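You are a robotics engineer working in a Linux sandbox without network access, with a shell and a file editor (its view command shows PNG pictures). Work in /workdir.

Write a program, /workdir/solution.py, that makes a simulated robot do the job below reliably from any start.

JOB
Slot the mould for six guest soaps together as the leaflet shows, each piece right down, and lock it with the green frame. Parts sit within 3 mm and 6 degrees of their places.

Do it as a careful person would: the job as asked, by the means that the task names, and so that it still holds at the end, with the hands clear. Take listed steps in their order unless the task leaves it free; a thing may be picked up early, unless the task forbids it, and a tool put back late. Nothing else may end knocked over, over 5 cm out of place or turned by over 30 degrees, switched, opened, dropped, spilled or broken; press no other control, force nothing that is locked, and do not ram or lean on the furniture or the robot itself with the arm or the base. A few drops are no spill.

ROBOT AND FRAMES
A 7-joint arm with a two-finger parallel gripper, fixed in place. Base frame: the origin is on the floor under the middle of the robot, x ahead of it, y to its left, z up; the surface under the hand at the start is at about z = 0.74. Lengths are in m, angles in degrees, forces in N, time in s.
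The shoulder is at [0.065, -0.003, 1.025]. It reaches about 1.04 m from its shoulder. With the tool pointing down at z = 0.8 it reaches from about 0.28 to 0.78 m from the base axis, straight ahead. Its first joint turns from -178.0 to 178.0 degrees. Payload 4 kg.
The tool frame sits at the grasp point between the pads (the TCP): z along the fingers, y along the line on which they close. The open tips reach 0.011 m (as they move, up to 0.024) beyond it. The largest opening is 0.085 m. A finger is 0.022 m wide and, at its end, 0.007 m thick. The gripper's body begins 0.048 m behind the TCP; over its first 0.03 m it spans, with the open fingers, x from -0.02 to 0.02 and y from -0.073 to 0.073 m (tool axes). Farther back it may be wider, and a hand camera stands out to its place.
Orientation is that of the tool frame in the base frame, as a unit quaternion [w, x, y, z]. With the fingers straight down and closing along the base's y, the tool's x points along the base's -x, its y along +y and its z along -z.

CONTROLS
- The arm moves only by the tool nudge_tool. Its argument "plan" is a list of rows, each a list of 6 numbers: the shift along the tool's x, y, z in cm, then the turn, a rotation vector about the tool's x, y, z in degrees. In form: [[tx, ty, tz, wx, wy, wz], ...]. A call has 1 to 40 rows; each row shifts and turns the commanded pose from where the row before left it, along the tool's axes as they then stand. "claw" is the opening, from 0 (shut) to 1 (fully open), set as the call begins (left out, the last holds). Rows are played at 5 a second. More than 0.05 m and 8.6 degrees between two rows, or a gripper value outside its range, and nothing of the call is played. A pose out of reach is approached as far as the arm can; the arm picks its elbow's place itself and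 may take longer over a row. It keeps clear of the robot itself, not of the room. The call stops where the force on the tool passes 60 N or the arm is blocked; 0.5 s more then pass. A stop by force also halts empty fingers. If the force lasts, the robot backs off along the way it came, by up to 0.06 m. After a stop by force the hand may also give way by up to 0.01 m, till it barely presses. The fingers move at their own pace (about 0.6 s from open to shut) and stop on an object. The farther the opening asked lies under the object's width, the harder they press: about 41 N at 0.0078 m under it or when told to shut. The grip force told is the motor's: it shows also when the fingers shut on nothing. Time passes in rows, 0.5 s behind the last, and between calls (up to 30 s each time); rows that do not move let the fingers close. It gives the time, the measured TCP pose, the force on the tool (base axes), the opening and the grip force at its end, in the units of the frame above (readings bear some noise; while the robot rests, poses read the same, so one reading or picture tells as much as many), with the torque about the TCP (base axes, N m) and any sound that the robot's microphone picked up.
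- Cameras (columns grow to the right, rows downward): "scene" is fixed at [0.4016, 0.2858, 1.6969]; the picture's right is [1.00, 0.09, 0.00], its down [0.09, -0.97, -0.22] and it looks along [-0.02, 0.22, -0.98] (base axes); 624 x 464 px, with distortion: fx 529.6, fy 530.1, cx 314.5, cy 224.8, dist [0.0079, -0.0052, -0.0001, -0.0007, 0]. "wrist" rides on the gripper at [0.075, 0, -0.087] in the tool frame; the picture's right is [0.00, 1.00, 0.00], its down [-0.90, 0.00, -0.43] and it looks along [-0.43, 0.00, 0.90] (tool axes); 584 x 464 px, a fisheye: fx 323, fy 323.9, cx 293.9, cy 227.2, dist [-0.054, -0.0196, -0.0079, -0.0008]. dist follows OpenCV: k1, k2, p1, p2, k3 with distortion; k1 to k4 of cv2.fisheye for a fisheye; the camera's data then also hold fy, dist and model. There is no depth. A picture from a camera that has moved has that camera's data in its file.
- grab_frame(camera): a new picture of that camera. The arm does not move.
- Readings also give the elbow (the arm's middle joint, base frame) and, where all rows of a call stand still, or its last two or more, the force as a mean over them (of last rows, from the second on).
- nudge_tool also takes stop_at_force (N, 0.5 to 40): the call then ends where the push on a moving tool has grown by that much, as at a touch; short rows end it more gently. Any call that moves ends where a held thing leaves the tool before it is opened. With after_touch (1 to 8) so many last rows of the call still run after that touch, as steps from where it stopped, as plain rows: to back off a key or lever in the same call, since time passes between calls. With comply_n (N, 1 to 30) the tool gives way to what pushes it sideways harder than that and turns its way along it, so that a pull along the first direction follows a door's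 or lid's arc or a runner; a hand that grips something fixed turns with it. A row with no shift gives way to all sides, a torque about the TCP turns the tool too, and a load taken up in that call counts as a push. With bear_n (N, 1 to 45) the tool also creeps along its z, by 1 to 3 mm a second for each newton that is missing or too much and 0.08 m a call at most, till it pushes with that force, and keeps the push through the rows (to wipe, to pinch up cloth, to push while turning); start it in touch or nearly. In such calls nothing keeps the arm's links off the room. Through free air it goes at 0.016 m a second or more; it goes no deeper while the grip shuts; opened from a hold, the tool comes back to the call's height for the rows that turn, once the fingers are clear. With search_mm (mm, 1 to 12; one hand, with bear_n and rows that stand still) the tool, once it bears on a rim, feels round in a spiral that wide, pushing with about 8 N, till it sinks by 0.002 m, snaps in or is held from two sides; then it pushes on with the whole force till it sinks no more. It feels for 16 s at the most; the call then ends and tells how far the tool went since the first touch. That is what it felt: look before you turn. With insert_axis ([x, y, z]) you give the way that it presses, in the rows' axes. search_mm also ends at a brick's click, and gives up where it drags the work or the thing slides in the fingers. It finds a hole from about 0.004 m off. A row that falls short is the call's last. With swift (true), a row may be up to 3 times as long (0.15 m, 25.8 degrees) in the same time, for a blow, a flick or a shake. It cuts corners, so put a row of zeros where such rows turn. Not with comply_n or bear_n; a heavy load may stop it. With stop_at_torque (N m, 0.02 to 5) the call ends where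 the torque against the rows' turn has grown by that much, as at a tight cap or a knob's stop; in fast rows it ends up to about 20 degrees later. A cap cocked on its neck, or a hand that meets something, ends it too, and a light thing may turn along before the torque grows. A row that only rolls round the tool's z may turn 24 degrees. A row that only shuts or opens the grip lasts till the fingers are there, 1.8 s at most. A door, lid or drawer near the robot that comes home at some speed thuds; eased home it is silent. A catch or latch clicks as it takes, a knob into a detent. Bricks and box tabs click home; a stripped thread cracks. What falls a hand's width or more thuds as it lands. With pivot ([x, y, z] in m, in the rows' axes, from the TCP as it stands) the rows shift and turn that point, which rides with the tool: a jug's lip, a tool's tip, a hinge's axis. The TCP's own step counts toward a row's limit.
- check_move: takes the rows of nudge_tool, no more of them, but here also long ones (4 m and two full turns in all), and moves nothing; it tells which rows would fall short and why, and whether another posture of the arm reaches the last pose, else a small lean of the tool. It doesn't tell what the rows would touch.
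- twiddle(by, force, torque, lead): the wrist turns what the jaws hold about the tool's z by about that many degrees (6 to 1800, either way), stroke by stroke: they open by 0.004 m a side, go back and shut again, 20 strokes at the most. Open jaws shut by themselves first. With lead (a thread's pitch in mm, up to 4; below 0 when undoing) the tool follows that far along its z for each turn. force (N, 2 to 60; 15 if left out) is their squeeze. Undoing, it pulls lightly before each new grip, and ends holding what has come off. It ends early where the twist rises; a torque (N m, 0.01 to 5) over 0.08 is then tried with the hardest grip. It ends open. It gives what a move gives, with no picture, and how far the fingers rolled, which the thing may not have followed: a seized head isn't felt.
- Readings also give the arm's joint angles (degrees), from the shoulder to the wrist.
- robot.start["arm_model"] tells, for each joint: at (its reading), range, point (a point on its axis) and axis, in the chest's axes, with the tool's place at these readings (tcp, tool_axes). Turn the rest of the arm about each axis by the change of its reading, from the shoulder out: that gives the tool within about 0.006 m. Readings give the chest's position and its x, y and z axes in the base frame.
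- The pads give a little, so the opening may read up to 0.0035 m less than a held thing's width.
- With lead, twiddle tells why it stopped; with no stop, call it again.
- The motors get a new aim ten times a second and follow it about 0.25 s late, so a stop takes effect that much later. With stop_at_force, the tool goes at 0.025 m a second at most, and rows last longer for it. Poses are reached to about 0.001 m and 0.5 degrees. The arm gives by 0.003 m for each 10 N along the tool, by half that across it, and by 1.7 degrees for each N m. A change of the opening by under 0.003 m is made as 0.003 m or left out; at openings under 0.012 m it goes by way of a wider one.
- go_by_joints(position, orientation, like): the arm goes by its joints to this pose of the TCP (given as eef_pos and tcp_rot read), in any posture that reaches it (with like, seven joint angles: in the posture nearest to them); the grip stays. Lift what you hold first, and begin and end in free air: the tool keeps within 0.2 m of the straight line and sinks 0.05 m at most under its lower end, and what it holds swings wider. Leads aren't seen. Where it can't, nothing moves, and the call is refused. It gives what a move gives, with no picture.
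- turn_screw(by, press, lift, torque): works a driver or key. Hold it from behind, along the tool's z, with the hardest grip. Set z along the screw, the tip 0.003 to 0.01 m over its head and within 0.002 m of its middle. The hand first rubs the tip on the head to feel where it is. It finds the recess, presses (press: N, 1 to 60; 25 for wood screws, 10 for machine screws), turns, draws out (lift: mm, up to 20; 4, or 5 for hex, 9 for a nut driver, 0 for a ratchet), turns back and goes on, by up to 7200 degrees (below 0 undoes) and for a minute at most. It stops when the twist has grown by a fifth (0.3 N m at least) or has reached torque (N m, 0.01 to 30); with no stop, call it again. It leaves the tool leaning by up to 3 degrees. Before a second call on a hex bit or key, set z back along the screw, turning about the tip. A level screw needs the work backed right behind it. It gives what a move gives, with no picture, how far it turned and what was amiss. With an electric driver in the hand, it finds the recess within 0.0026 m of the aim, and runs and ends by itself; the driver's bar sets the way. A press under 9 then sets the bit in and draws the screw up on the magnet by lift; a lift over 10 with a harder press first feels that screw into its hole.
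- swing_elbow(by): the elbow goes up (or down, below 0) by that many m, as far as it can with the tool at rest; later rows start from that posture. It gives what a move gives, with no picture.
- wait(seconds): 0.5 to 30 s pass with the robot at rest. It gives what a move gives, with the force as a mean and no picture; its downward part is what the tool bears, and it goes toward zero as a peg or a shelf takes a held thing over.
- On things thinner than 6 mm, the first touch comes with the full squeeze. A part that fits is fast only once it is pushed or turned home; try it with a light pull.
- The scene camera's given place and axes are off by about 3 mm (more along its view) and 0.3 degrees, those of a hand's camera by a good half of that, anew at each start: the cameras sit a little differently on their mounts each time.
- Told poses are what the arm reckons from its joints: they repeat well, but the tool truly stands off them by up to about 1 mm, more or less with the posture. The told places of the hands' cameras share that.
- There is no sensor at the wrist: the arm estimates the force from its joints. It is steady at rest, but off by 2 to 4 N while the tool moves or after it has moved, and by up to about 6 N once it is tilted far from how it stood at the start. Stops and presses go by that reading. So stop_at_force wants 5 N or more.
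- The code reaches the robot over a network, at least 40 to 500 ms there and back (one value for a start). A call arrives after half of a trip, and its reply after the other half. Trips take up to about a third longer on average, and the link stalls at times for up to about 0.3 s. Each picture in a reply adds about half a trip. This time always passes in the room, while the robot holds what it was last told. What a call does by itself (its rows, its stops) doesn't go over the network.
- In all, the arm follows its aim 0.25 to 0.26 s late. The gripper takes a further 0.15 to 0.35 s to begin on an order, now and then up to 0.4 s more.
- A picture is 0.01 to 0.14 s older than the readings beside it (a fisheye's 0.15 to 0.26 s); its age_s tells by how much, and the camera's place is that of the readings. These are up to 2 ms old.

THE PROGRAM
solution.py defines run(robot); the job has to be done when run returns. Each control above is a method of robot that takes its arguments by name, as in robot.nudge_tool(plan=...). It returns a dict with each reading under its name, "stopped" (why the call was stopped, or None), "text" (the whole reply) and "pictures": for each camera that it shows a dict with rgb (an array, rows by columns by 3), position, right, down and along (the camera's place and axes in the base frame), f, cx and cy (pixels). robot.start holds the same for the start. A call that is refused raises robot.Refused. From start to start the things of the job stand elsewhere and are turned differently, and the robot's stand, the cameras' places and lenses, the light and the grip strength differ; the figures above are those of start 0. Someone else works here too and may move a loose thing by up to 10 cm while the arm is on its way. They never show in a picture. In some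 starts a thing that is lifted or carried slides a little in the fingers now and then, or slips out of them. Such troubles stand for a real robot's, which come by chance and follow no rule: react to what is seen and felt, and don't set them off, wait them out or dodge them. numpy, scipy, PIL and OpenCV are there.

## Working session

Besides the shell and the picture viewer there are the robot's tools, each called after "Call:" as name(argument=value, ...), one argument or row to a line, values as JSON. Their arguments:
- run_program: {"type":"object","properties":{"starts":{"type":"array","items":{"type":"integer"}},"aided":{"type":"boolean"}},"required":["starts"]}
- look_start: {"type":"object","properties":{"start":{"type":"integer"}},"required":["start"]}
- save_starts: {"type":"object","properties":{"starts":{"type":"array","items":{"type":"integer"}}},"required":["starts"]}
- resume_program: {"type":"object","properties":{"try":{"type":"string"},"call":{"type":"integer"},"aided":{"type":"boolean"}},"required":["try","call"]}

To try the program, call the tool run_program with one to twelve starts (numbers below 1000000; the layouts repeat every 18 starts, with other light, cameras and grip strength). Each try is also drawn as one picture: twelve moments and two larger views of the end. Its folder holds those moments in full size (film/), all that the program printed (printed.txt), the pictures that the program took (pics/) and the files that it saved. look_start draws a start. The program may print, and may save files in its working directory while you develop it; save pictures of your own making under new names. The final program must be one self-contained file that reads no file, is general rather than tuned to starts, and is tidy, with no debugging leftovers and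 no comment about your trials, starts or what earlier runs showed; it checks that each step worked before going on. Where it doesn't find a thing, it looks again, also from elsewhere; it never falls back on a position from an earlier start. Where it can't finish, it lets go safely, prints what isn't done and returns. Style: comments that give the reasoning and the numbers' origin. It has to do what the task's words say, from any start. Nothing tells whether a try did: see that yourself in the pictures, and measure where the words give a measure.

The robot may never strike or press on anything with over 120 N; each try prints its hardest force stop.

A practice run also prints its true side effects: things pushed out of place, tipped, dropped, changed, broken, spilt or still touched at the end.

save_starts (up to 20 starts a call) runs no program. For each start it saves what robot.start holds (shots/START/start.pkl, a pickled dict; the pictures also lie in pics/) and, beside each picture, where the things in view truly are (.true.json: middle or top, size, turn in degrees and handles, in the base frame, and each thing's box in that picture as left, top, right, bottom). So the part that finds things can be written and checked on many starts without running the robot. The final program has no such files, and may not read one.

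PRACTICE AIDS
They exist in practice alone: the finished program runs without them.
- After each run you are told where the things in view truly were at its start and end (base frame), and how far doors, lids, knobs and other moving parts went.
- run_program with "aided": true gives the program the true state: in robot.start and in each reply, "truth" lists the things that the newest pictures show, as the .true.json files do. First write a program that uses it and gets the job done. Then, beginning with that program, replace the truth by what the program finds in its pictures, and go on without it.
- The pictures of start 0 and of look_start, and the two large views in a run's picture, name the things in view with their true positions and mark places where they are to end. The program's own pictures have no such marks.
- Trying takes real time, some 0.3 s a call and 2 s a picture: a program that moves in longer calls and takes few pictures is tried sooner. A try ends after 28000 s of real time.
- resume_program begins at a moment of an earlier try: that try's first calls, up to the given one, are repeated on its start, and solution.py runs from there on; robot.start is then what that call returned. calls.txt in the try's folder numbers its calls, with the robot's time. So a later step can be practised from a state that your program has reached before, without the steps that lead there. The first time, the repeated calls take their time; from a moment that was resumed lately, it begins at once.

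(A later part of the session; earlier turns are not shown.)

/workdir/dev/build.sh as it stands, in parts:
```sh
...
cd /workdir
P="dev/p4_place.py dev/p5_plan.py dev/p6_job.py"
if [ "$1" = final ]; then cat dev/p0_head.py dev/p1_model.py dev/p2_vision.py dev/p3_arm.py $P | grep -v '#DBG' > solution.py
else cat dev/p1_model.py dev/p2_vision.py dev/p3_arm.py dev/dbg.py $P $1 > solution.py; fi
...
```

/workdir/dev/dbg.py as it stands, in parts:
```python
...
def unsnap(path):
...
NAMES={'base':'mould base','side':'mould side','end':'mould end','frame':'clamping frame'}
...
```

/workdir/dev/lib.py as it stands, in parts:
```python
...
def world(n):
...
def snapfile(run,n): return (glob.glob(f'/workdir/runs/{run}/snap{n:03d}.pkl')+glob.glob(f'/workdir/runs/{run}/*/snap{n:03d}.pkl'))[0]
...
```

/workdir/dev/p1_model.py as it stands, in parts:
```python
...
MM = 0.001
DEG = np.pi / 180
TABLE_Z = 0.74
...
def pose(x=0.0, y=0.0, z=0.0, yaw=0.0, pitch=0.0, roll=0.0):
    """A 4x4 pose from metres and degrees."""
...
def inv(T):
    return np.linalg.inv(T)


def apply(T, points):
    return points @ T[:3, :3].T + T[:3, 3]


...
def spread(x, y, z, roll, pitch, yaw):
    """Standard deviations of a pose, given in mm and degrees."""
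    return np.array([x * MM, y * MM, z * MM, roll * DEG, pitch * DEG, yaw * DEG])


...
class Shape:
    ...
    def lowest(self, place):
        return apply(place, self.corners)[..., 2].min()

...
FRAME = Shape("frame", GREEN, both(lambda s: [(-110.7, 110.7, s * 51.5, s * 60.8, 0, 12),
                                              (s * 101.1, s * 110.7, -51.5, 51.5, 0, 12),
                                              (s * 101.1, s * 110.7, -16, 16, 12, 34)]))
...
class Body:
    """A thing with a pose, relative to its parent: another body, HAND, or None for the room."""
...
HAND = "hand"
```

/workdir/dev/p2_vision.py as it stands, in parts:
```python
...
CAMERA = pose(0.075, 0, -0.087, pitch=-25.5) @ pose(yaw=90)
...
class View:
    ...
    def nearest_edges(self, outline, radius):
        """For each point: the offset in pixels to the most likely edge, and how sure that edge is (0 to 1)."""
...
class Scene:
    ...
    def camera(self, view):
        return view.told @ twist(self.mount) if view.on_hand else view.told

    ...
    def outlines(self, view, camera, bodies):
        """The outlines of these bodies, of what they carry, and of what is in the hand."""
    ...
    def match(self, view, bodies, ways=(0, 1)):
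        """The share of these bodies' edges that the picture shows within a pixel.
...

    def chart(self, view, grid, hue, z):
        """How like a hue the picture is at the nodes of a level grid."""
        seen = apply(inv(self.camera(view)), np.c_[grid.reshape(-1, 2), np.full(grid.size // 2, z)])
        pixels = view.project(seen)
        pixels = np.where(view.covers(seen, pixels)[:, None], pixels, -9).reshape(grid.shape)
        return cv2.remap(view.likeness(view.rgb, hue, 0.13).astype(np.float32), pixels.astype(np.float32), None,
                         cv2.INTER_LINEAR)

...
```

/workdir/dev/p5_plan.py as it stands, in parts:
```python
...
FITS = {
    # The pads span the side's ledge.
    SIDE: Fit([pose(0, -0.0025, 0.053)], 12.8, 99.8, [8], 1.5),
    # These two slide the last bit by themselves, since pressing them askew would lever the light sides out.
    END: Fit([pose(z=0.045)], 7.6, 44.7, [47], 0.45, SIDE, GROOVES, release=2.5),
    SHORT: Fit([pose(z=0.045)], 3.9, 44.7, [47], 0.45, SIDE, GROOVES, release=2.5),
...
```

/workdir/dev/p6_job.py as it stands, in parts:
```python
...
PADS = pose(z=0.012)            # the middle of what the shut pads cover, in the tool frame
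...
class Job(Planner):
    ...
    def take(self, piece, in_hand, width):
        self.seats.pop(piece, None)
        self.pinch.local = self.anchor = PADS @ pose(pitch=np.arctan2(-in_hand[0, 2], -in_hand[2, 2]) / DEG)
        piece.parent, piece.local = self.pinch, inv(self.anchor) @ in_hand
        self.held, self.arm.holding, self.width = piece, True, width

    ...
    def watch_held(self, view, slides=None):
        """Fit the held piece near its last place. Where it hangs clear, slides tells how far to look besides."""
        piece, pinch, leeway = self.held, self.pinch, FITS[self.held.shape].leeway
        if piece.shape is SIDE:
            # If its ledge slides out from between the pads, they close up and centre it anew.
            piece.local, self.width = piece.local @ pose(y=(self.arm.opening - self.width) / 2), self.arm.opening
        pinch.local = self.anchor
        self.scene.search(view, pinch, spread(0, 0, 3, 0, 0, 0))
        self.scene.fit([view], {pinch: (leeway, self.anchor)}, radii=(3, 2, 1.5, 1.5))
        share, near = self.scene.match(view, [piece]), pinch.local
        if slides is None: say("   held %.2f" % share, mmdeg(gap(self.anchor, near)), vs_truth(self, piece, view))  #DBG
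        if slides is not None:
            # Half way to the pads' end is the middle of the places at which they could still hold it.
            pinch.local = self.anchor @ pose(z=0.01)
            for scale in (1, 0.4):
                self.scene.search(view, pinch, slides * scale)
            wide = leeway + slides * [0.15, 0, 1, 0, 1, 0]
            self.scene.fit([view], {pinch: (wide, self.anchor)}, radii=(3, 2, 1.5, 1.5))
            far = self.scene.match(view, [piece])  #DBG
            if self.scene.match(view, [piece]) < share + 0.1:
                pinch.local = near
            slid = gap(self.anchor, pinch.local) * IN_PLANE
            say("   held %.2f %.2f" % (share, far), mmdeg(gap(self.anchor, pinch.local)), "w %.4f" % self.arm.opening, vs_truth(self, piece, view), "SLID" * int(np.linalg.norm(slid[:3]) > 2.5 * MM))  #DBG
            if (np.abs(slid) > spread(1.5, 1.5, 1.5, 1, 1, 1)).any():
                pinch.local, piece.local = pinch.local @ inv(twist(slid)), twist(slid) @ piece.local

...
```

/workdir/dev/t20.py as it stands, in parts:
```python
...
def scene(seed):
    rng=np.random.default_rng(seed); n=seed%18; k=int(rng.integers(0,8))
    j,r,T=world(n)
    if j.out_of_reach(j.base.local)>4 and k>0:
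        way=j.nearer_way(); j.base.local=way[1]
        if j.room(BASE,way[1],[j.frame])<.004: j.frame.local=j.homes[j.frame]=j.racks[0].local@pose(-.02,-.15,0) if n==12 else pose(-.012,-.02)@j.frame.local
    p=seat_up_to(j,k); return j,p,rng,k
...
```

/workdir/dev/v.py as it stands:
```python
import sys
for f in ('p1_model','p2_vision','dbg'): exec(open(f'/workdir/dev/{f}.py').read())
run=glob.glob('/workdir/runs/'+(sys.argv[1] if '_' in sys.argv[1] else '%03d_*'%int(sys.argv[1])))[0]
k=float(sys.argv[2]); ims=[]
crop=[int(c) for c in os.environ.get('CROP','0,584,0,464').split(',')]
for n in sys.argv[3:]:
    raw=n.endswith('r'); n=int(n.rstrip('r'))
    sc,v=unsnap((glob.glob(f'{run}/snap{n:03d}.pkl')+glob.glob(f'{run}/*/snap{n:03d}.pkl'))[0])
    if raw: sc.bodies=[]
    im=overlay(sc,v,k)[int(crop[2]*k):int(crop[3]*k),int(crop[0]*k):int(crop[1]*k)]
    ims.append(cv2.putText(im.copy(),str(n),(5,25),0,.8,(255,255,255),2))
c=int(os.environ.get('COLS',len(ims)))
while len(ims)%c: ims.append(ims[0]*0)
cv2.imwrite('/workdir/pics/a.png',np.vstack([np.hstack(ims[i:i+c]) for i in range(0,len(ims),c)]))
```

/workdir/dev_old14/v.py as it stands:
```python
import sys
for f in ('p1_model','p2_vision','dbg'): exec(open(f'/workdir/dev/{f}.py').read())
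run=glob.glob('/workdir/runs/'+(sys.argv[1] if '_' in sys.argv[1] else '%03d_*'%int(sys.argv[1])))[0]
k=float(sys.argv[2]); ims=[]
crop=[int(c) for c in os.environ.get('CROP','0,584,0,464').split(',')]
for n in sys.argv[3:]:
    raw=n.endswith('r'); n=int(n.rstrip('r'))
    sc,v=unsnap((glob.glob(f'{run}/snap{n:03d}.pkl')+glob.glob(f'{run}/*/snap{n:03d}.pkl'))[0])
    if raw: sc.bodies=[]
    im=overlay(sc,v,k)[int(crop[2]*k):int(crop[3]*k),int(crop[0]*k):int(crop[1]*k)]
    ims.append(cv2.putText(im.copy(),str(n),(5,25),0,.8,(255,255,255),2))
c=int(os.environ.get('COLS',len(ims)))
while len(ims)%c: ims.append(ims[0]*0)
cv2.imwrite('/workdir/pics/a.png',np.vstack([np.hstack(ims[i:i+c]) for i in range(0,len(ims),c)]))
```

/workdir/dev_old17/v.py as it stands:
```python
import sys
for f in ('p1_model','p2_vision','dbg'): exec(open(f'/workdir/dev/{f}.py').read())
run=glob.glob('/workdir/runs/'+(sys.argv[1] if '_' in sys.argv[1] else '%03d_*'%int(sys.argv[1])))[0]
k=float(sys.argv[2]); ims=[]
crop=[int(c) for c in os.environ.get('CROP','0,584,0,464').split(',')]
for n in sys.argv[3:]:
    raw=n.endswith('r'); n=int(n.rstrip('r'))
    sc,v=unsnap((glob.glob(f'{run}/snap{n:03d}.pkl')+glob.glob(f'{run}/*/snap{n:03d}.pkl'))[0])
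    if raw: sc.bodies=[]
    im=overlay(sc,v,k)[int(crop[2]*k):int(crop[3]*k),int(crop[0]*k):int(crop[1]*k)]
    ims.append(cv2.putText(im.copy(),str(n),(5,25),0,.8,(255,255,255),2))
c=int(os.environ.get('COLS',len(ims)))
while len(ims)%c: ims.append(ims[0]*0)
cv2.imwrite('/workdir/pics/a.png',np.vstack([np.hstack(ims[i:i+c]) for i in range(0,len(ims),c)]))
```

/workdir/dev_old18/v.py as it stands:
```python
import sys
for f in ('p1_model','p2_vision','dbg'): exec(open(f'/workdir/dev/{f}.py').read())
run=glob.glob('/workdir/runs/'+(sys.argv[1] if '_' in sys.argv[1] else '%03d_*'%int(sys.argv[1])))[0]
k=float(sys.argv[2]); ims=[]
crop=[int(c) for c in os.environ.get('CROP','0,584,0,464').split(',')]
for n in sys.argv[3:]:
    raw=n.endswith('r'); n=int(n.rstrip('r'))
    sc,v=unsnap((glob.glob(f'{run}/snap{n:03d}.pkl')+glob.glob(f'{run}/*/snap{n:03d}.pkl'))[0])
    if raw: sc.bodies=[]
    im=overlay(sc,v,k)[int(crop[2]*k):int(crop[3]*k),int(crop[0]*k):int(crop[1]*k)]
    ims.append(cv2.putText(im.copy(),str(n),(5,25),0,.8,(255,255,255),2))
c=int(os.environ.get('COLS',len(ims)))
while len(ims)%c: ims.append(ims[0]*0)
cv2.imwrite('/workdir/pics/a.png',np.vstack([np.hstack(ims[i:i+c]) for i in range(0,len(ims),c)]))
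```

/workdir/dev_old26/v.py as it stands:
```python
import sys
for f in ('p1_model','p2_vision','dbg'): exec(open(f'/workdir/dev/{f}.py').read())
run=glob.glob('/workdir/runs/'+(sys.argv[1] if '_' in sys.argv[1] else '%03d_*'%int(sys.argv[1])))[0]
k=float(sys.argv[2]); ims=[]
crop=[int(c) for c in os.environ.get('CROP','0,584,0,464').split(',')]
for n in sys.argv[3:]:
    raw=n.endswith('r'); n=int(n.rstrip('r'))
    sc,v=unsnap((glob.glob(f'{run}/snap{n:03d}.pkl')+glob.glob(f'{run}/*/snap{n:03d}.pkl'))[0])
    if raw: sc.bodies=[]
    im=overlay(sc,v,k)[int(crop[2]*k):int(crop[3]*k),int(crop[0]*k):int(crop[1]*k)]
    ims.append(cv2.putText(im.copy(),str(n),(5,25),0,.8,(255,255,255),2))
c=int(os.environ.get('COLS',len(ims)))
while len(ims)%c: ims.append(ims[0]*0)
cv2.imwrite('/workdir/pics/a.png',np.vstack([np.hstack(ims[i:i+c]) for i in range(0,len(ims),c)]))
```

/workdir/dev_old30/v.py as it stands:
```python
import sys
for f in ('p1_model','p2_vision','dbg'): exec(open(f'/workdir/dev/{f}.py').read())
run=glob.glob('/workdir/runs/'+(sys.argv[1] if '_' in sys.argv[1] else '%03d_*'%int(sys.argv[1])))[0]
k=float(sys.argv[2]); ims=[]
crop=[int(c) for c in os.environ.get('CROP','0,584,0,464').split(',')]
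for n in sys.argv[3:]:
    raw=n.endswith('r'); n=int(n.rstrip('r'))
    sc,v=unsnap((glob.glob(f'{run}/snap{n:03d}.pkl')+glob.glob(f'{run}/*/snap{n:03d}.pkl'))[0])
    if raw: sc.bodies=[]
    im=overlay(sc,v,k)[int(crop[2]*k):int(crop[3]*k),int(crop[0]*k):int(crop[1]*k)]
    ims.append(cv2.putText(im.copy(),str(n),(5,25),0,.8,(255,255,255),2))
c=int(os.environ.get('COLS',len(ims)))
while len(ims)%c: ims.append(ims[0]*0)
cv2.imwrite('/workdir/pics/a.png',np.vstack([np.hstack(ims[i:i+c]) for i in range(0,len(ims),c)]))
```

View /workdir/pics/a.png

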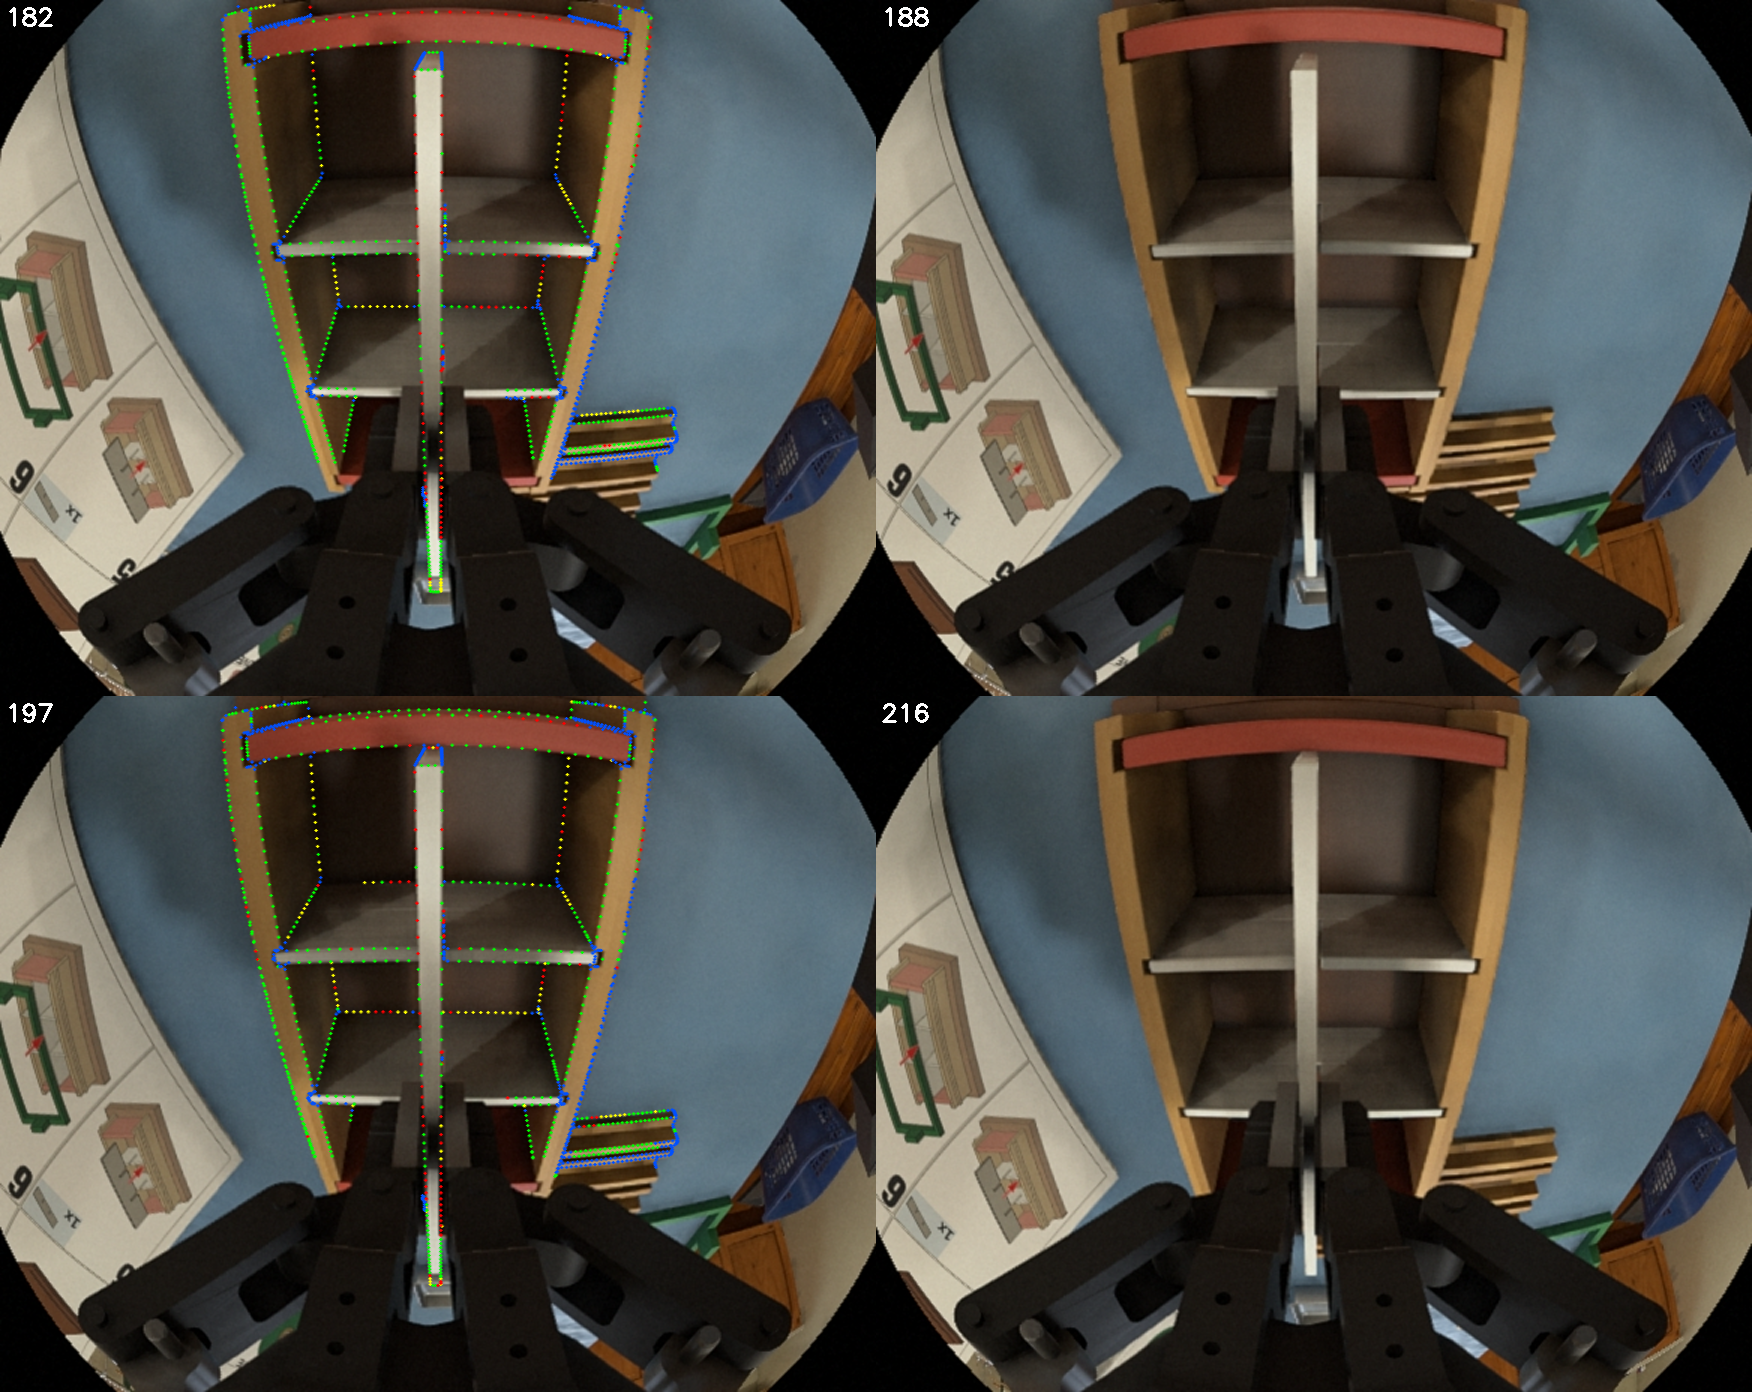

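```bash
cd /workdir; sed -n 515,540p runs/030_start17/printed.txt | grep -v "settle base" | cut -c1-170; grep -h "SLID" runs/0[123]*/printed.txt | cut -c1-140 | tail -70; grep -l "T:\[" runs/*/printed.txt | tr '\n' ' '
```

```text
      [snap 215]       seen x [0.28 0.51] y [0.26 0.3 ] z [41.2  47.63] F [0.0, 0.0, -0.1] drift [-0.35 -0.46  1.31  0.96]
PECK long divider 1 [1, 0, 0] [ 1.2 -0.4 -0.4]
   held 0.76 [ 0.2   0.32  1.41  0.   -0.02  0.12] T:[ 0.4 -0.  -6.2] tilt 1
      [snap 216]       seen x [1.49 1.83] y [-0.07  1.05] z [40.27 40.6 ] F [-1.6, 1.6, -0.2] drift [-0.38 -0.71  1.44  0.82]
PECK long divider 2 [1, 0, 0] [0. 0. 0.]
   held 0.75 [ 0.21  0.35  1.48  0.   -0.02  0.1 ] T:[ 1.  -0.2 -5.7] tilt 1
      [snap 217]       seen x [0.48 1.04] y [0.15 0.57] z [17.71 18.1 ] F [-0.8, 1.0, 0.6] drift [-0.24 -0.8   1.06  1.06]
HOME long divider
   held 0.65 [ 0.13  0.28  0.24  0.   -0.08  0.18] T:[ 0.  -0.1 -7.2] tilt 0
      [snap 218]       seen x [0.91 0.99] y [-0.07  1.5 ] z [7.18 6.11] F [-4.6, -1.4, 10.7] drift [-0.65 -0.73  1.63  0.78]
   held 0.60 0.60 [ 0.1   0.38 -1.7  -0.   -0.31  0.06] w 0.0040 T:[ 0.8 -0.5 -8.4] tilt 0 
   side refit 0.43 [-0.13 -0.25 -0.1  -0.87  0.04  0.09]
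      [snap 219]       seen x [-0.21  0.01] y [0.67 0.38] z [73.83 74.21] F [0.0, 1.3, -1.2] drift [-0.25 -0.47  1.19  0.73]
   held 0.58 [ 0.04  0.39  0.31  0.   -0.13  0.08] T:[ 0.6  0.1 -8.8] tilt 3
      [snap 220]       seen x [-1.11 -0.67] y [-0.14 -1.07] z [50.24 58.54] F [-1.2, 1.4, 1.1] drift [-0.34 -0.57  1.16  0.95]
PECK long divider 0 [0, 0, 0] [-1.2  0.   0. ]
   held 0.66 [-0.    0.37  1.32 -0.   -0.07  0.02] T:[ 0.8 -0.3 -7.3] tilt 4
      [snap 221]       seen x [-0.97 -0.35] y [-1.95  1.37] z [42.75 54.15] F [-2.2, 0.0, 6.3] drift [-0.58 -0.81  3.63 -0.81]
   FAILED True 5.2
   SLID? 0.18 0.71 [-0.36 -0.03 -6.58  0.   -0.39 -0.07]
   SLID? 0.26 0.86 [ 1.09  0.02 -0.44 -0.01  0.05  0.01]
   SLID? 0.54 0.52 [-0.22  0.01  0.25  0.    1.18  0.01]
   SLID? 0.52 0.53 [-0.11 -0.03  0.16 -0.    0.79 -0.07]
   SLID? 0.42 0.63 [-7.26 -0.02  4.61  0.   -4.47 -0.01]
   SLID? 0.45 0.56 [ 1.29  0.   -0.43 -0.   -1.3  -0.01]
   SLID? 0.47 0.57 [ 1.26 -0.   -0.48  0.   -1.25 -0.01]
   SLID? 0.51 0.60 [ 0.39  0.    0.5   0.   -0.5  -0.02]
   SLID? 0.50 0.64 [ 2.13 -0.   -0.69  0.   -2.14 -0.02]
   SLID? 0.51 0.60 [ 0.17 -0.01  1.47  0.   -0.43 -0.04]
   SLID? 0.50 0.54 [ 2.    0.04 -0.45 -0.   -2.04  0.08]
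   SLID? 0.49 0.53 [-0.11 -0.    1.59  0.   -0.15 -0.05]
   SLID? 0.50 0.52 [ 1.24 -0.    0.53  0.   -1.37 -0.02]
   held ['0.54', '0.90', '0.90'] [ 0.01  0.09 -6.34 -0.03 -0.25  0.14] w 0.0128 T:[-2.2 -1.   0.3] tilt 0 SLID
   held ['0.68', '0.87', '0.86'] [ 0.2   0.09 -4.27 -0.03 -0.21  0.1 ] w 0.0128 T:[ 1.   0.1 -0.5] tilt 1 SLID
   held ['0.67', '0.72', '0.72'] [ 0.45 -0.03 -6.88 -0.   -0.38  0.04] w 0.0080 T:[-0.5  1.6  0. ] tilt 0 SLID
   held ['0.68', '0.73'] [ 1.52 -0.62 -2.   -0.    0.43 -0.08] w 0.0081 T:[-1.2 -1.   1.8] tilt 2 SLID
   held ['0.52', '0.77'] [  0.01   0.19 -12.64  -0.     0.32  -0.19] w 0.0039 T:[-0.4 -0.3 12.5] tilt 0 SLID
   held ['0.74', '0.72'] [ 0.02  0.1  -3.65 -0.    0.02 -0.02] w 0.0080 T:[-0.7  0.1 -0.4] tilt 0 SLID
   held ['0.71', '0.87'] [  0.01   0.28 -13.47  -0.     0.27   0.18] w 0.0040 T:[-0.  -0.1 13.7] tilt 0 SLID
   held ['0.66', '0.77'] [  0.27   0.28 -14.88  -0.     2.23   0.14] w 0.0040 T:[-2.3  0.1 14.2] tilt 0 SLID
   held ['0.68', '0.79'] [ -0.51   0.22 -12.96  -0.    -1.55   0.04] w 0.0041 T:[ 1.3 -0.8 12.8] tilt 0 SLID
   held ['0.55', '0.69'] [ 0.23  0.19 -7.11 -0.    1.33  0.13] w 0.0041 T:[ 0.3  0.3 19.5] tilt 1 SLID
   held ['0.16', '0.77'] [-0.24  0.12 -5.99 -0.01  0.07  0.2 ] w 0.0079 T:[-0.1 -0.3 -0.6] tilt 0 SLID
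   held ['0.71', '0.92'] [-0.11  0.22 -3.99 -0.01 -0.39  0.17] w 0.0040 T:[-0.4 -0.5  0.4] tilt 0 SLID
   held 0.42 0.68 [-0.44  0.08  6.03 -0.04 -4.25  0.04] w 0.0132 T:[-0.4 -0.3  0.1] tilt 4 SLID
   held 0.81 0.80 [ 0.1   0.14  2.9   0.   -0.12  0.06] w 0.0127  SLID
   held 0.80 0.80 [-0.17 -0.02  3.92 -0.02 -0.01  0.01] w 0.0127  SLID
   held 0.52 0.75 [ 0.49  0.04  4.29 -0.   -0.62  0.21] w 0.0040 T:[-0.9  0.3 -0.7] tilt 0 SLID
   held 0.75 0.81 [-0.34 -0.01  3.17  0.01 -0.28  0.12] w 0.0128 T:[-0.7 -0.7 -0.1] tilt 2 SLID
   held 0.51 0.81 [-0.18 -0.04  3.31 -0.    1.33  0.18] w 0.0040 T:[-0.   0.4 -3. ] tilt 1 SLID
   held 0.48 0.98 [ 0.03 -0.17  6.26 -0.    2.26  0.05] w 0.0041 T:[-0.5  0.4 -0.3] tilt 2 SLID
   held 0.87 0.84 [-0.07  0.    3.05 -0.01  0.1  -0.04] w 0.0041 T:[-0.9 -0.1 -0.9] tilt 0 SLID
   held 0.80 0.81 [-0.14  0.29  5.95 -0.24  0.17 -0.09] w 0.0095  SLID
   held 0.85 0.82 [-0.    0.17  3.8  -0.02 -0.16  0.09] w 0.0129  SLID
   held 0.90 0.96 [ 0.1  -0.16  2.97 -0.    0.18  0.19] w 0.0040 T:[ 0.1  0.1 -4.6] tilt 2 SLID
      [snap 21]    held 0.85 0.86 [-0.1   0.18  3.2   0.02 -0.21 -0.19] w 0.0127 T:[-0.2 -0.2 -0.3] tilt 1 SLID
      [snap 38]       [snap 39]       [snap 40] SLIDE end [34.53 20.18] tilt 0 clock 280.9
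   held 0.23 0.73 [-1.12 -0.06  9.74  0.    3.37  0.07] w 0.0081 T:[0.2 0.3 0.7] tilt 4 SLID
   held 0.37 0.86 [ 0.25 -0.08  5.57 -0.    0.06 -0.07] w 0.0041 T:[ 0.6  0.5 -1. ] tilt 1 SLID
   held 0.57 0.77 [-0.63  0.17 16.86  0.01 -9.16 -0.28] w 0.0080 T:[0.2 1.7 1.5] tilt 172 SLID
   held 0.47 0.95 [ 0.03 -0.01  7.92 -0.03  1.3   0.19] w 0.0040 T:[-2.1  0.2  3.3] tilt 3 SLID
   held 0.51 0.68 [-0.33  0.17  5.51  0.    1.18  0.22] w 0.0080 T:[ 0.   0.3 -0.4] tilt 1 SLID
   held 0.40 0.70 [-0.55  0.24  4.97  0.   -4.72  0.04] w 0.0040 T:[-0.2 -0.2 -0.1] tilt 4 SLID
   held 0.53 0.75 [ 1.22  0.32  4.41  0.   -2.04  0.09] w 0.0040 T:[ 0.2 -0.6 -5.5] tilt 1 SLID
   held 0.61 0.77 [ 0.2   0.15  9.09 -0.03 -2.53  0.09] w 0.0040 T:[-0.1 -0.1  0.5] tilt 3 SLID
runs/015_start13/printed.txt runs/015_start4/printed.txt runs/016_start2/printed.txt runs/016_start4/printed.txt runs/016_start5/printed.txt runs/016_start6/printed.txt runs/017_start4/printed.txt runs/017_start5/printed.txt runs/018_start0/printed.txt runs/018_start1/printed.txt runs/018_start12/printed.txt runs/018_start8/printed.txt runs/020_start2/printed.txt runs/020_start6/printed.txt runs/022_start2/printed.txt runs/022_start6/printed.txt runs/028_start3/printed.txt runs/028_start7/printed.txt runs/029_start16/printed.txt runs/029_start17/printed.txt runs/030_start11/printed.txt runs/030_start17/printed.txt 
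```

```bash
cd /workdir; cat > dev/t29.py <<'E'
exec(open('/workdir/dev/lib.py').read())
# held plates: apparent half-thickness of the top face against the true height
rows=[]
for d in sorted(glob.glob('/workdir/runs/0[123]*')):
    if int(d.split('/')[-1][:3])<17: continue
    for f in sorted(glob.glob(d+'/snap*.pkl')+glob.glob(d+'/*/snap*.pkl')):
        raw=pickle.load(open(f,'rb'))
        if not raw.get('truth') or not any(b[2]=='hand' and b[0]!='frame' for b in raw['bodies']) or raw['tag'] not in('settle',): continue
        sc,v=unsnap(f); p=next(b for b in sc.bodies if b.parent is HAND)
        W=p.world(v.tool); c=apply(W,p.shape.middle)
        ts=[x for x in v.truth if x['name']==NAMES.get(p.shape.name,p.shape.name)]
        if not ts: continue
        x=min(ts,key=lambda x:np.linalg.norm(np.array(x['centre'])-c)); e=W[:3,:3].T@(np.array(x['centre'])-c)
        if np.linalg.norm(e)>.02: continue
        res=[]
        for dz in (0,e[2]+0.0003):
            keep=p.local; p.local=keep@pose(z=dz)
            o=[o for o in sc.outlines(v,sc.camera(v),[p]) if o.body is p][0]
            off,sure=v.nearest_edges(o,2.5)
            pts=apply(inv(inv(sc.camera(v))@p.world(v.tool)),o.points)
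            m=(o.ways[:,0]==1)&(pts[:,2]>p.shape.high[2]-1e-4)&(pts[:,0]*np.sign((inv(p.local)@CAMERA)[0,3])>0.012)&(sure>.5)
            L,Rr=m&(pts[:,1]>0),m&(pts[:,1]<0)
            res.append((np.median(off[L])+np.median(off[Rr]))/2 if L.sum()>3 and Rr.sum()>3 else np.nan); p.local=keep
        rows.append((d.split('/')[-1],f[-7:-4],p.shape.name,e[2]*1e3,*res,np.median(o.swell[m])*1e-3 if m.any() else 0,int(m.sum())))
pickle.dump(rows,open('/tmp/t29.pkl','wb'))
from itertools import groupby
for k,g in groupby(rows,lambda r:(r[0],r[2])):
    g=list(g); a=np.array([r[3:] for r in g])
    print('%-12s %-14s n=%2d  err z %5.1f..%5.1f  off(believed) %5.2f  off(true) %5.2f +- %.2f  px/mm %.1f pts %d'%(*k,len(g),a[:,0].min(),a[:,0].max(),np.nanmean(a[:,1]),np.nanmean(a[:,2]),np.nanstd(a[:,2]),a[:,3].mean(),a[:,4].mean()))
E
python3 dev/t29.py 2>&1 | grep -v Warn
```

```text
017_start4   side           n=10  err z  -0.3..  0.7  off(believed)  0.22  off(true)  0.14 +- 0.07  px/mm 3.9 pts 56
017_start4   end            n=12  err z  -2.0..  0.6  off(believed)  0.50  off(true)  0.44 +- 0.07  px/mm 3.5 pts 22
017_start4   short divider  n=12  err z  -1.0..  0.6  off(believed) -0.07  off(true) -0.07 +- 0.06  px/mm 3.4 pts 22
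017_start4   long divider   n= 6  err z  -0.9..  0.2  off(believed)  0.02  off(true)  0.06 +- 0.05  px/mm 4.3 pts 48
017_start5   side           n=10  err z  -0.2..  0.7  off(believed)  0.28  off(true)  0.18 +- 0.16  px/mm 3.8 pts 61
017_start5   end            n=12  err z  -0.3..  0.9  off(believed)  0.31  off(true)  0.18 +- 0.11  px/mm 3.4 pts 22
017_start5   short divider  n=18  err z  -1.1..  1.4  off(believed)  0.00  off(true) -0.02 +- 0.04  px/mm 3.3 pts 22
017_start5   long divider   n= 6  err z  -0.7..  0.0  off(believed)  0.04  off(true)  0.03 +- 0.04  px/mm 4.1 pts 47
018_start0   side           n=10  err z  -0.2..  0.7  off(believed)  0.46  off(true)  0.34 +- 0.12  px/mm 3.8 pts 58
018_start0   end            n=18  err z  -0.4..  0.9  off(believed)  0.54  off(true)  0.48 +- 0.13  px/mm 3.4 pts 22
018_start0   short divider  n=12  err z  -1.8.. 12.5  off(believed) -0.16  off(true) -0.19 +- 0.07  px/mm 3.4 pts 22
018_start0   long divider   n= 6  err z  -1.5.. -0.4  off(believed) -0.01  off(true)  0.05 +- 0.08  px/mm 4.0 pts 47
018_start1   side           n=10  err z  -0.3..  0.7  off(believed)  0.39  off(true)  0.30 +- 0.19  px/mm 3.9 pts 59
018_start1   end            n=12  err z  -0.9..  0.2  off(believed)  0.42  off(true)  0.43 +- 0.12  px/mm 3.4 pts 22
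018_start1   short divider  n=12  err z  -1.1.. 14.2  off(believed)  0.25  off(true) -0.05 +- 0.06  px/mm 3.4 pts 22
018_start1   long divider   n= 6  err z  -0.8..  0.1  off(believed)  0.00  off(true) -0.01 +- 0.09  px/mm 4.3 pts 48
018_start12  side           n=10  err z  -0.3..  0.6  off(believed)  0.32  off(true)  0.26 +- 0.07  px/mm 4.0 pts 54
018_start12  end            n=12  err z  -0.8..  0.4  off(believed)  0.43  off(true)  0.40 +- 0.18  px/mm 3.6 pts 21
018_start12  short divider  n=12  err z  -0.6.. 19.5  off(believed)  0.10  off(true) -0.08 +- 0.08  px/mm 3.5 pts 22
018_start12  long divider   n=23  err z  -1.6..  2.0  off(believed)  0.06  off(true)  0.00 +- 0.15  px/mm 4.4 pts 47
018_start8   side           n=10  err z  -0.3..  0.7  off(believed)  0.27  off(true)  0.15 +- 0.25  px/mm 3.9 pts 61
018_start8   end            n=12  err z  -0.6..  0.8  off(believed)  0.24  off(true)  0.23 +- 0.13  px/mm 3.3 pts 22
018_start8   short divider  n=12  err z  -0.7..  0.6  off(believed) -0.13  off(true) -0.15 +- 0.10  px/mm 3.3 pts 22
028_start3   side           n=10  err z  -0.7..  0.3  off(believed)  0.12  off(true)  0.09 +- 0.13  px/mm 4.0 pts 59
028_start3   end            n=12  err z  -0.7..  0.7  off(believed)  0.23  off(true)  0.17 +- 0.17  px/mm 3.5 pts 22
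028_start3   short divider  n=12  err z  -1.1..  0.0  off(believed) -0.14  off(true) -0.13 +- 0.09  px/mm 3.5 pts 22
028_start3   long divider   n= 6  err z  -0.6..  0.1  off(believed)  0.05  off(true)  0.03 +- 0.08  px/mm 4.4 pts 47
028_start7   side           n=10  err z  -0.2..  0.7  off(believed)  0.17  off(true)  0.08 +- 0.07  px/mm 3.8 pts 61
028_start7   end            n=12  err z  -0.4..  1.2  off(believed)  0.54  off(true)  0.43 +- 0.11  px/mm 3.4 pts 22
028_start7   short divider  n=12  err z  -0.8..  0.6  off(believed) -0.10  off(true) -0.12 +- 0.06  px/mm 3.4 pts 22
028_start7   long divider   n= 6  err z  -0.3..  0.5  off(believed)  0.00  off(true) -0.06 +- 0.04  px/mm 4.2 pts 47
029_start16  side           n=14  err z  -0.5..  0.4  off(believed)  0.18  off(true)  0.16 +- 0.15  px/mm 4.0 pts 52
029_start16  end            n=12  err z  -0.6..  0.3  off(believed)  0.35  off(true)  0.34 +- 0.08  px/mm 3.7 pts 22
029_start16  short divider  n=14  err z  -1.8..  0.1  off(believed) -0.17  off(true) -0.14 +- 0.08  px/mm 3.5 pts 22
029_start16  long divider   n= 6  err z  -1.2..  0.1  off(believed) -0.04  off(true) -0.00 +- 0.04  px/mm 4.5 pts 48
030_start11  side           n=10  err z  -0.4..  0.5  off(believed)  0.16  off(true)  0.12 +- 0.22  px/mm 4.0 pts 57
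030_start11  end            n=12  err z  -0.9..  0.5  off(believed)  0.44  off(true)  0.40 +- 0.23  px/mm 3.6 pts 22
030_start11  short divider  n=11  err z  -1.3.. -0.3  off(believed) -0.18  off(true) -0.14 +- 0.07  px/mm 3.5 pts 22
030_start17  side           n=13  err z  -0.4..  0.6  off(believed)  0.07  off(true)  0.01 +- 0.13  px/mm 3.9 pts 61
030_start17  end            n=12  err z  -1.1..  0.3  off(believed)  0.25  off(true)  0.22 +- 0.08  px/mm 3.3 pts 22
030_start17  short divider  n=12  err z  -1.5.. -0.1  off(believed) -0.10  off(true) -0.06 +- 0.05  px/mm 3.2 pts 22
030_start17  long divider   n=48  err z  -9.7..  2.6  off(believed) -0.67  off(true) -0.04 +- 0.09  px/mm 3.8 pts 47
```

```bash
cd /workdir; cat > dev/t30.py <<'E'
exec(open('/workdir/dev/lib.py').read())
from multiprocessing import Pool
say=lambda *a:None
rows=pickle.load(open('/tmp/t29.pkl','rb'))
class A: pass
def ev(r):
    run,n,name,ez=r[:4]; sc,v=unsnap(snapfile(run,int(n))); p=next(b for b in sc.bodies if b.parent is HAND)
    W=p.world(v.tool)
    if p.shape.lowest(W)<TABLE_Z+0.06: return []
    true=p.local@pose(z=(ez+.3)*MM*(abs(ez)>1.2)); rng=np.random.default_rng(int(n)); out=[]
    # how far it had really slid
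    slid=(inv(true)[2,3]-FITS[p.shape].grips[0][2,3])
    for k in range(3):
        j=Job.__new__(Job); j.scene=sc; j.arm=A(); j.arm.reading={'width':v.opening}; j.arm.opening=v.opening; j.width=v.opening
        j.pinch=Body(None,PADS,HAND); j.held=p
        dz=[0,max(slid,0) if slid>2*MM else 4*MM,rng.uniform(3,13)*MM][k]; pitch=rng.uniform(-2.5,2.5)*(k>0)
        anchor=PADS@pose(pitch=np.arctan2(-true[0,2],-true[2,2])/DEG)
        belief=anchor@inv(pose(z=dz,pitch=pitch))@inv(anchor)@true
        Job.take.__wrapped__ if 0 else None
        j.seats={}; j.take(p,belief,v.opening); j.watch_held(v,spread(3,0,12,0,3,0))
        e=apply(inv(true)@j.in_hand,np.array([[1,0,0],[-1,0,0]])*p.shape.high[0])-np.array([[1,0,0],[-1,0,0]])*p.shape.high[0]
        out.append((run,n,name,k,slid*1e3,dz*1e3,*(e[:,2]*1e3),e[:,0].mean()*1e3))
        p.parent,p.local=HAND,true
    return out
if __name__=='__main__':
    R=sum(Pool(2).map(ev,rows,4),[]); pickle.dump(R,open('/tmp/t30.pkl','wb'))
    for name in ('side','end','short divider','long divider'):
        for real in (0,1):
            a=np.array([r[3:] for r in R if r[2]==name and (r[4]>2.5)==real])
            if not len(a): continue
            e=np.abs(a[:,3:5]).max(1); print('%-14s slid=%d n=%3d  >2mm %3d  >3.5mm %3d  rms %.2f x rms %.2f'%(name,real,len(a),(e>2).sum(),(e>3.5).sum(),np.sqrt((e**2).mean()),np.sqrt((a[:,5]**2).mean())),' k=0 bad',((e>3.5)&(a[:,0]==0)).sum())
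    from collections import Counter
    print(Counter((r[0],r[2]) for r in R if max(abs(r[6]),abs(r[7]))>3.5))
E
time python3 dev/t30.py
```

```text
side           slid=0 n= 27  >2mm   1  >3.5mm   0  rms 0.84 x rms 0.42  k=0 bad 0
side           slid=1 n=  3  >2mm   0  >3.5mm   0  rms 0.57 x rms 0.23  k=0 bad 0
end            slid=0 n=120  >2mm  10  >3.5mm   0  rms 1.05 x rms 0.32  k=0 bad 0
end            slid=1 n= 18  >2mm   1  >3.5mm   0  rms 0.87 x rms 0.26  k=0 bad 0
short divider  slid=0 n=132  >2mm  16  >3.5mm  12  rms 3.93 x rms 0.72  k=0 bad 1
short divider  slid=1 n= 12  >2mm   4  >3.5mm   3  rms 4.41 x rms 1.32  k=0 bad 0
long divider   slid=0 n= 72  >2mm  23  >3.5mm  20  rms 4.44 x rms 0.86  k=0 bad 1
long divider   slid=1 n= 87  >2mm  43  >3.5mm  31  rms 4.97 x rms 1.29  k=0 bad 1
Counter({('030_start17', 'long divider'): 31, ('018_start12', 'long divider'): 12, ('018_start0', 'long divider'): 5, ('018_start1', 'short divider'): 5, ('028_start3', 'short divider'): 3, ('030_start17', 'short divider'): 3, ('018_start0', 'short divider'): 2, ('029_start16', 'long divider'): 2, ('018_start12', 'short divider'): 1, ('028_start7', 'long divider'): 1, ('030_start11', 'short divider'): 1})
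real	0m42.521s
user	1m18.795s
sys	0m3.682s
```

```bash
cd /workdir; python3 - <<'E'
def rep(f,old,new):
    p='/workdir/dev/'+f; s=open(p).read(); assert s.count(old)==1,(f,old); open(p,'w').write(s.replace(old,new))
rep('p2_vision.py','''    def chart(self, view, grid, hue, z):
''','''    def sag(self, view, plate):
        """How much lower a held plate hangs than believed, by how thick it looks; good to about 2 mm."""
        camera = self.camera(view)
        place = inv(camera) @ plate.world(view.tool)
        for o in self.outlines(view, camera, []):
            offset, sure = view.nearest_edges(o, 3)
            x, y, z = apply(inv(place), o.points).T
            top = (o.ways[:, 0] == 1) & (z > plate.shape.high[2] - 0.1 * MM) & (x * inv(place)[0, 3] > 0) & (sure > 0.5)
            rims = [top & (y * side > 1.5 * MM) for side in (1, -1)]
            if plate.shape is not FRAME and min(rim.sum() for rim in rims) > 3:
                return -sum(np.median(offset[rim]) for rim in rims) / sum(np.median(o.pull[rim] @ place[:3, 2]) for rim in rims)
        return 0.0

    def chart(self, view, grid, hue, z):
''')
rep('p6_job.py','''            # Half way to the pads' end is the middle of the places at which they could still hold it.
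            pinch.local = self.anchor @ pose(z=0.01)
            for scale in (1, 0.4):
''','''            sag = self.scene.sag(view, piece)
            pinch.local = near @ pose(z=sag)
            pinch.local = pinch.local @ pose(z=self.scene.sag(view, piece))
            for scale in (1, 0.4):
''')
rep('p6_job.py','''            if self.scene.match(view, [piece]) < share + 0.1:
''','''            if self.scene.match(view, [piece]) < share + 0.1 and abs(sag) < SAG * MM:
''')
E
cat > /tmp/patch.py <<'E'
E
sed -i 's/j.watch_held(v,spread(3,0,12,0,3,0))/j.watch_held(v,spread(3,0,ZL,0,3,0))/; s/^class A: pass/class A: pass\nZL,SAG=float(sys.argv[1]),float(sys.argv[2])/' dev/t30.py; for a in "4 3.5" "3 3" "5 4"; do echo "== $a"; python3 dev/t30.py $a; done
```

```text
== 4 3.5
side           slid=0 n= 27  >2mm   2  >3.5mm   2  rms 2.21 x rms 0.66  k=0 bad 0
side           slid=1 n=  3  >2mm   0  >3.5mm   0  rms 0.57 x rms 0.23  k=0 bad 0
end            slid=0 n=120  >2mm  11  >3.5mm   0  rms 1.07 x rms 0.32  k=0 bad 0
end            slid=1 n= 18  >2mm   2  >3.5mm   0  rms 1.12 x rms 0.29  k=0 bad 0
short divider  slid=0 n=132  >2mm   5  >3.5mm   3  rms 1.16 x rms 0.28  k=0 bad 0
short divider  slid=1 n= 12  >2mm   3  >3.5mm   2  rms 2.18 x rms 0.83  k=0 bad 0
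long divider   slid=0 n= 72  >2mm  23  >3.5mm  20  rms 4.45 x rms 1.03  k=0 bad 1
long divider   slid=1 n= 87  >2mm  23  >3.5mm  15  rms 3.00 x rms 1.52  k=0 bad 1
Counter({('018_start12', 'long divider'): 15, ('030_start17', 'long divider'): 15, ('018_start0', 'long divider'): 3, ('018_start1', 'short divider'): 2, ('029_start16', 'side'): 2, ('029_start16', 'long divider'): 2, ('030_start17', 'short divider'): 2, ('018_start12', 'short divider'): 1})
== 3 3
side           slid=0 n= 27  >2mm   2  >3.5mm   2  rms 2.22 x rms 0.67  k=0 bad 0
side           slid=1 n=  3  >2mm   0  >3.5mm   0  rms 0.58 x rms 0.23  k=0 bad 0
end            slid=0 n=120  >2mm  17  >3.5mm   0  rms 1.26 x rms 0.36  k=0 bad 0
end            slid=1 n= 18  >2mm   1  >3.5mm   0  rms 0.86 x rms 0.27  k=0 bad 0
short divider  slid=0 n=132  >2mm   3  >3.5mm   1  rms 0.73 x rms 0.23  k=0 bad 0
short divider  slid=1 n= 12  >2mm   3  >3.5mm   0  rms 1.57 x rms 0.50  k=0 bad 0
long divider   slid=0 n= 72  >2mm  24  >3.5mm  23  rms 4.52 x rms 1.07  k=0 bad 4
long divider   slid=1 n= 87  >2mm  19  >3.5mm  15  rms 3.14 x rms 1.28  k=0 bad 1
Counter({('018_start12', 'long divider'): 19, ('030_start17', 'long divider'): 15, ('018_start0', 'long divider'): 3, ('029_start16', 'side'): 2, ('018_start1', 'short divider'): 1, ('029_start16', 'long divider'): 1})
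== 5 4
side           slid=0 n= 27  >2mm   1  >3.5mm   1  rms 1.90 x rms 0.56  k=0 bad 0
side           slid=1 n=  3  >2mm   0  >3.5mm   0  rms 0.57 x rms 0.23  k=0 bad 0
end            slid=0 n=120  >2mm  10  >3.5mm   0  rms 1.04 x rms 0.31  k=0 bad 0
end            slid=1 n= 18  >2mm   1  >3.5mm   0  rms 0.86 x rms 0.27  k=0 bad 0
short divider  slid=0 n=132  >2mm   7  >3.5mm   4  rms 1.40 x rms 0.33  k=0 bad 0
short divider  slid=1 n= 12  >2mm   2  >3.5mm   2  rms 1.74 x rms 0.64  k=0 bad 0
long divider   slid=0 n= 72  >2mm  19  >3.5mm  17  rms 4.36 x rms 0.99  k=0 bad 0
long divider   slid=1 n= 87  >2mm  30  >3.5mm  20  rms 3.38 x rms 1.32  k=0 bad 1
Counter({('030_start17', 'long divider'): 20, ('018_start12', 'long divider'): 12, ('018_start0', 'long divider'): 3, ('018_start1', 'short divider'): 2, ('029_start16', 'long divider'): 2, ('030_start17', 'short divider'): 2, ('018_start0', 'short divider'): 1, ('018_start12', 'short divider'): 1, ('029_start16', 'side'): 1})
```

```bash
cd /workdir; python3 dev/t30.py 4 3.5 >/dev/null; python3 - <<'E'
import pickle
R=pickle.load(open('/tmp/t30.pkl','rb'))
for r in R:
    if r[2] in('long divider','side') and max(abs(r[6]),abs(r[7]))>3.5: print(r[0],r[1],r[2][:4],r[3],'slid %.1f dz %.1f  err %.1f %.1f x %.1f'%r[4:])
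E
```

```text
018_start0 077 long 1 slid 0.1 dz 4.0  err 7.5 0.3 x 1.8
018_start0 078 long 1 slid 0.2 dz 4.0  err 7.7 0.4 x 1.7
018_start0 078 long 2 slid 0.2 dz 6.7  err -0.0 -7.0 x 2.1
018_start12 073 long 1 slid -0.3 dz 4.0  err 13.0 0.2 x 0.6
018_start12 074 long 1 slid -0.3 dz 4.0  err 0.8 -11.8 x 1.7
018_start12 074 long 2 slid -0.3 dz 8.6  err 0.7 -8.7 x 0.7
018_start12 079 long 1 slid -0.3 dz 4.0  err -3.1 3.9 x 1.4
018_start12 080 long 0 slid -0.4 dz 0.0  err -2.9 6.6 x 0.4
018_start12 080 long 1 slid -0.4 dz 4.0  err 5.1 -1.9 x 1.9
018_start12 080 long 2 slid -0.4 dz 8.9  err -2.1 -9.1 x 2.2
018_start12 085 long 1 slid -0.1 dz 4.0  err -1.8 -8.9 x 2.2
018_start12 085 long 2 slid -0.1 dz 11.8  err 8.9 4.7 x 0.7
018_start12 086 long 2 slid 1.7 dz 6.7  err 9.3 2.3 x 1.7
018_start12 088 long 1 slid -0.7 dz 4.0  err -0.1 -8.0 x 2.7
018_start12 088 long 2 slid -0.7 dz 9.6  err 0.3 3.8 x -1.2
018_start12 089 long 2 slid -0.8 dz 8.4  err -0.1 -8.3 x 2.7
018_start12 090 long 1 slid -0.3 dz 4.0  err 1.8 -9.3 x 1.5
018_start12 091 long 1 slid -0.2 dz 4.0  err 1.8 -9.2 x 1.5
029_start16 009 side 1 slid -0.3 dz 4.0  err 9.5 -2.8 x 2.8
029_start16 009 side 2 slid -0.3 dz 10.2  err 6.0 -2.1 x 1.9
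029_start16 217 long 2 slid -0.1 dz 6.4  err 0.9 -9.4 x 0.6
029_start16 218 long 1 slid -0.1 dz 4.0  err 4.3 3.2 x -0.1
030_start17 185 long 2 slid 9.0 dz 6.2  err -1.0 -6.5 x 3.0
030_start17 190 long 2 slid 9.1 dz 8.9  err 6.6 -9.9 x 6.0
030_start17 196 long 1 slid 8.5 dz 8.5  err 6.2 -10.1 x 5.9
030_start17 199 long 0 slid 8.7 dz 0.0  err 3.4 -4.8 x 0.8
030_start17 199 long 2 slid 8.7 dz 8.5  err 0.5 -7.8 x 1.0
030_start17 200 long 1 slid 8.6 dz 8.6  err -0.9 -6.1 x 2.8
030_start17 204 long 1 slid 9.1 dz 9.1  err -0.2 -5.5 x 2.8
030_start17 211 long 1 slid 8.7 dz 8.7  err 1.8 -4.1 x 2.7
030_start17 211 long 2 slid 8.7 dz 6.2  err 7.4 -7.5 x 5.3
030_start17 213 long 2 slid 8.9 dz 7.0  err 7.7 -5.9 x 4.8
030_start17 220 long 1 slid 9.1 dz 9.1  err 8.1 -6.8 x 5.3
030_start17 222 long 1 slid 9.5 dz 9.5  err 5.7 1.9 x 0.4
030_start17 222 long 2 slid 9.5 dz 12.0  err -2.6 5.1 x -0.3
030_start17 223 long 1 slid 8.4 dz 8.4  err -2.8 -4.8 x 0.1
030_start17 223 long 2 slid 8.4 dz 10.0  err -2.8 -4.9 x 0.1
```

```bash
cd /workdir; COLS=3 python3 dev/v.py 018_start12 1.1 74 80 88r >/dev/null; cp pics/a.png pics/b.png; COLS=3 python3 dev/v.py 030_start17 1.1 190r 211r 222r; python3 -c "
import cv2,numpy as np
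a=cv2.imread('/workdir/pics/a.png');b=cv2.imread('/workdir/pics/b.png');cv2.imwrite('/workdir/pics/a.png',np.vstack([b,a]))"
```

```text
(no output)
```

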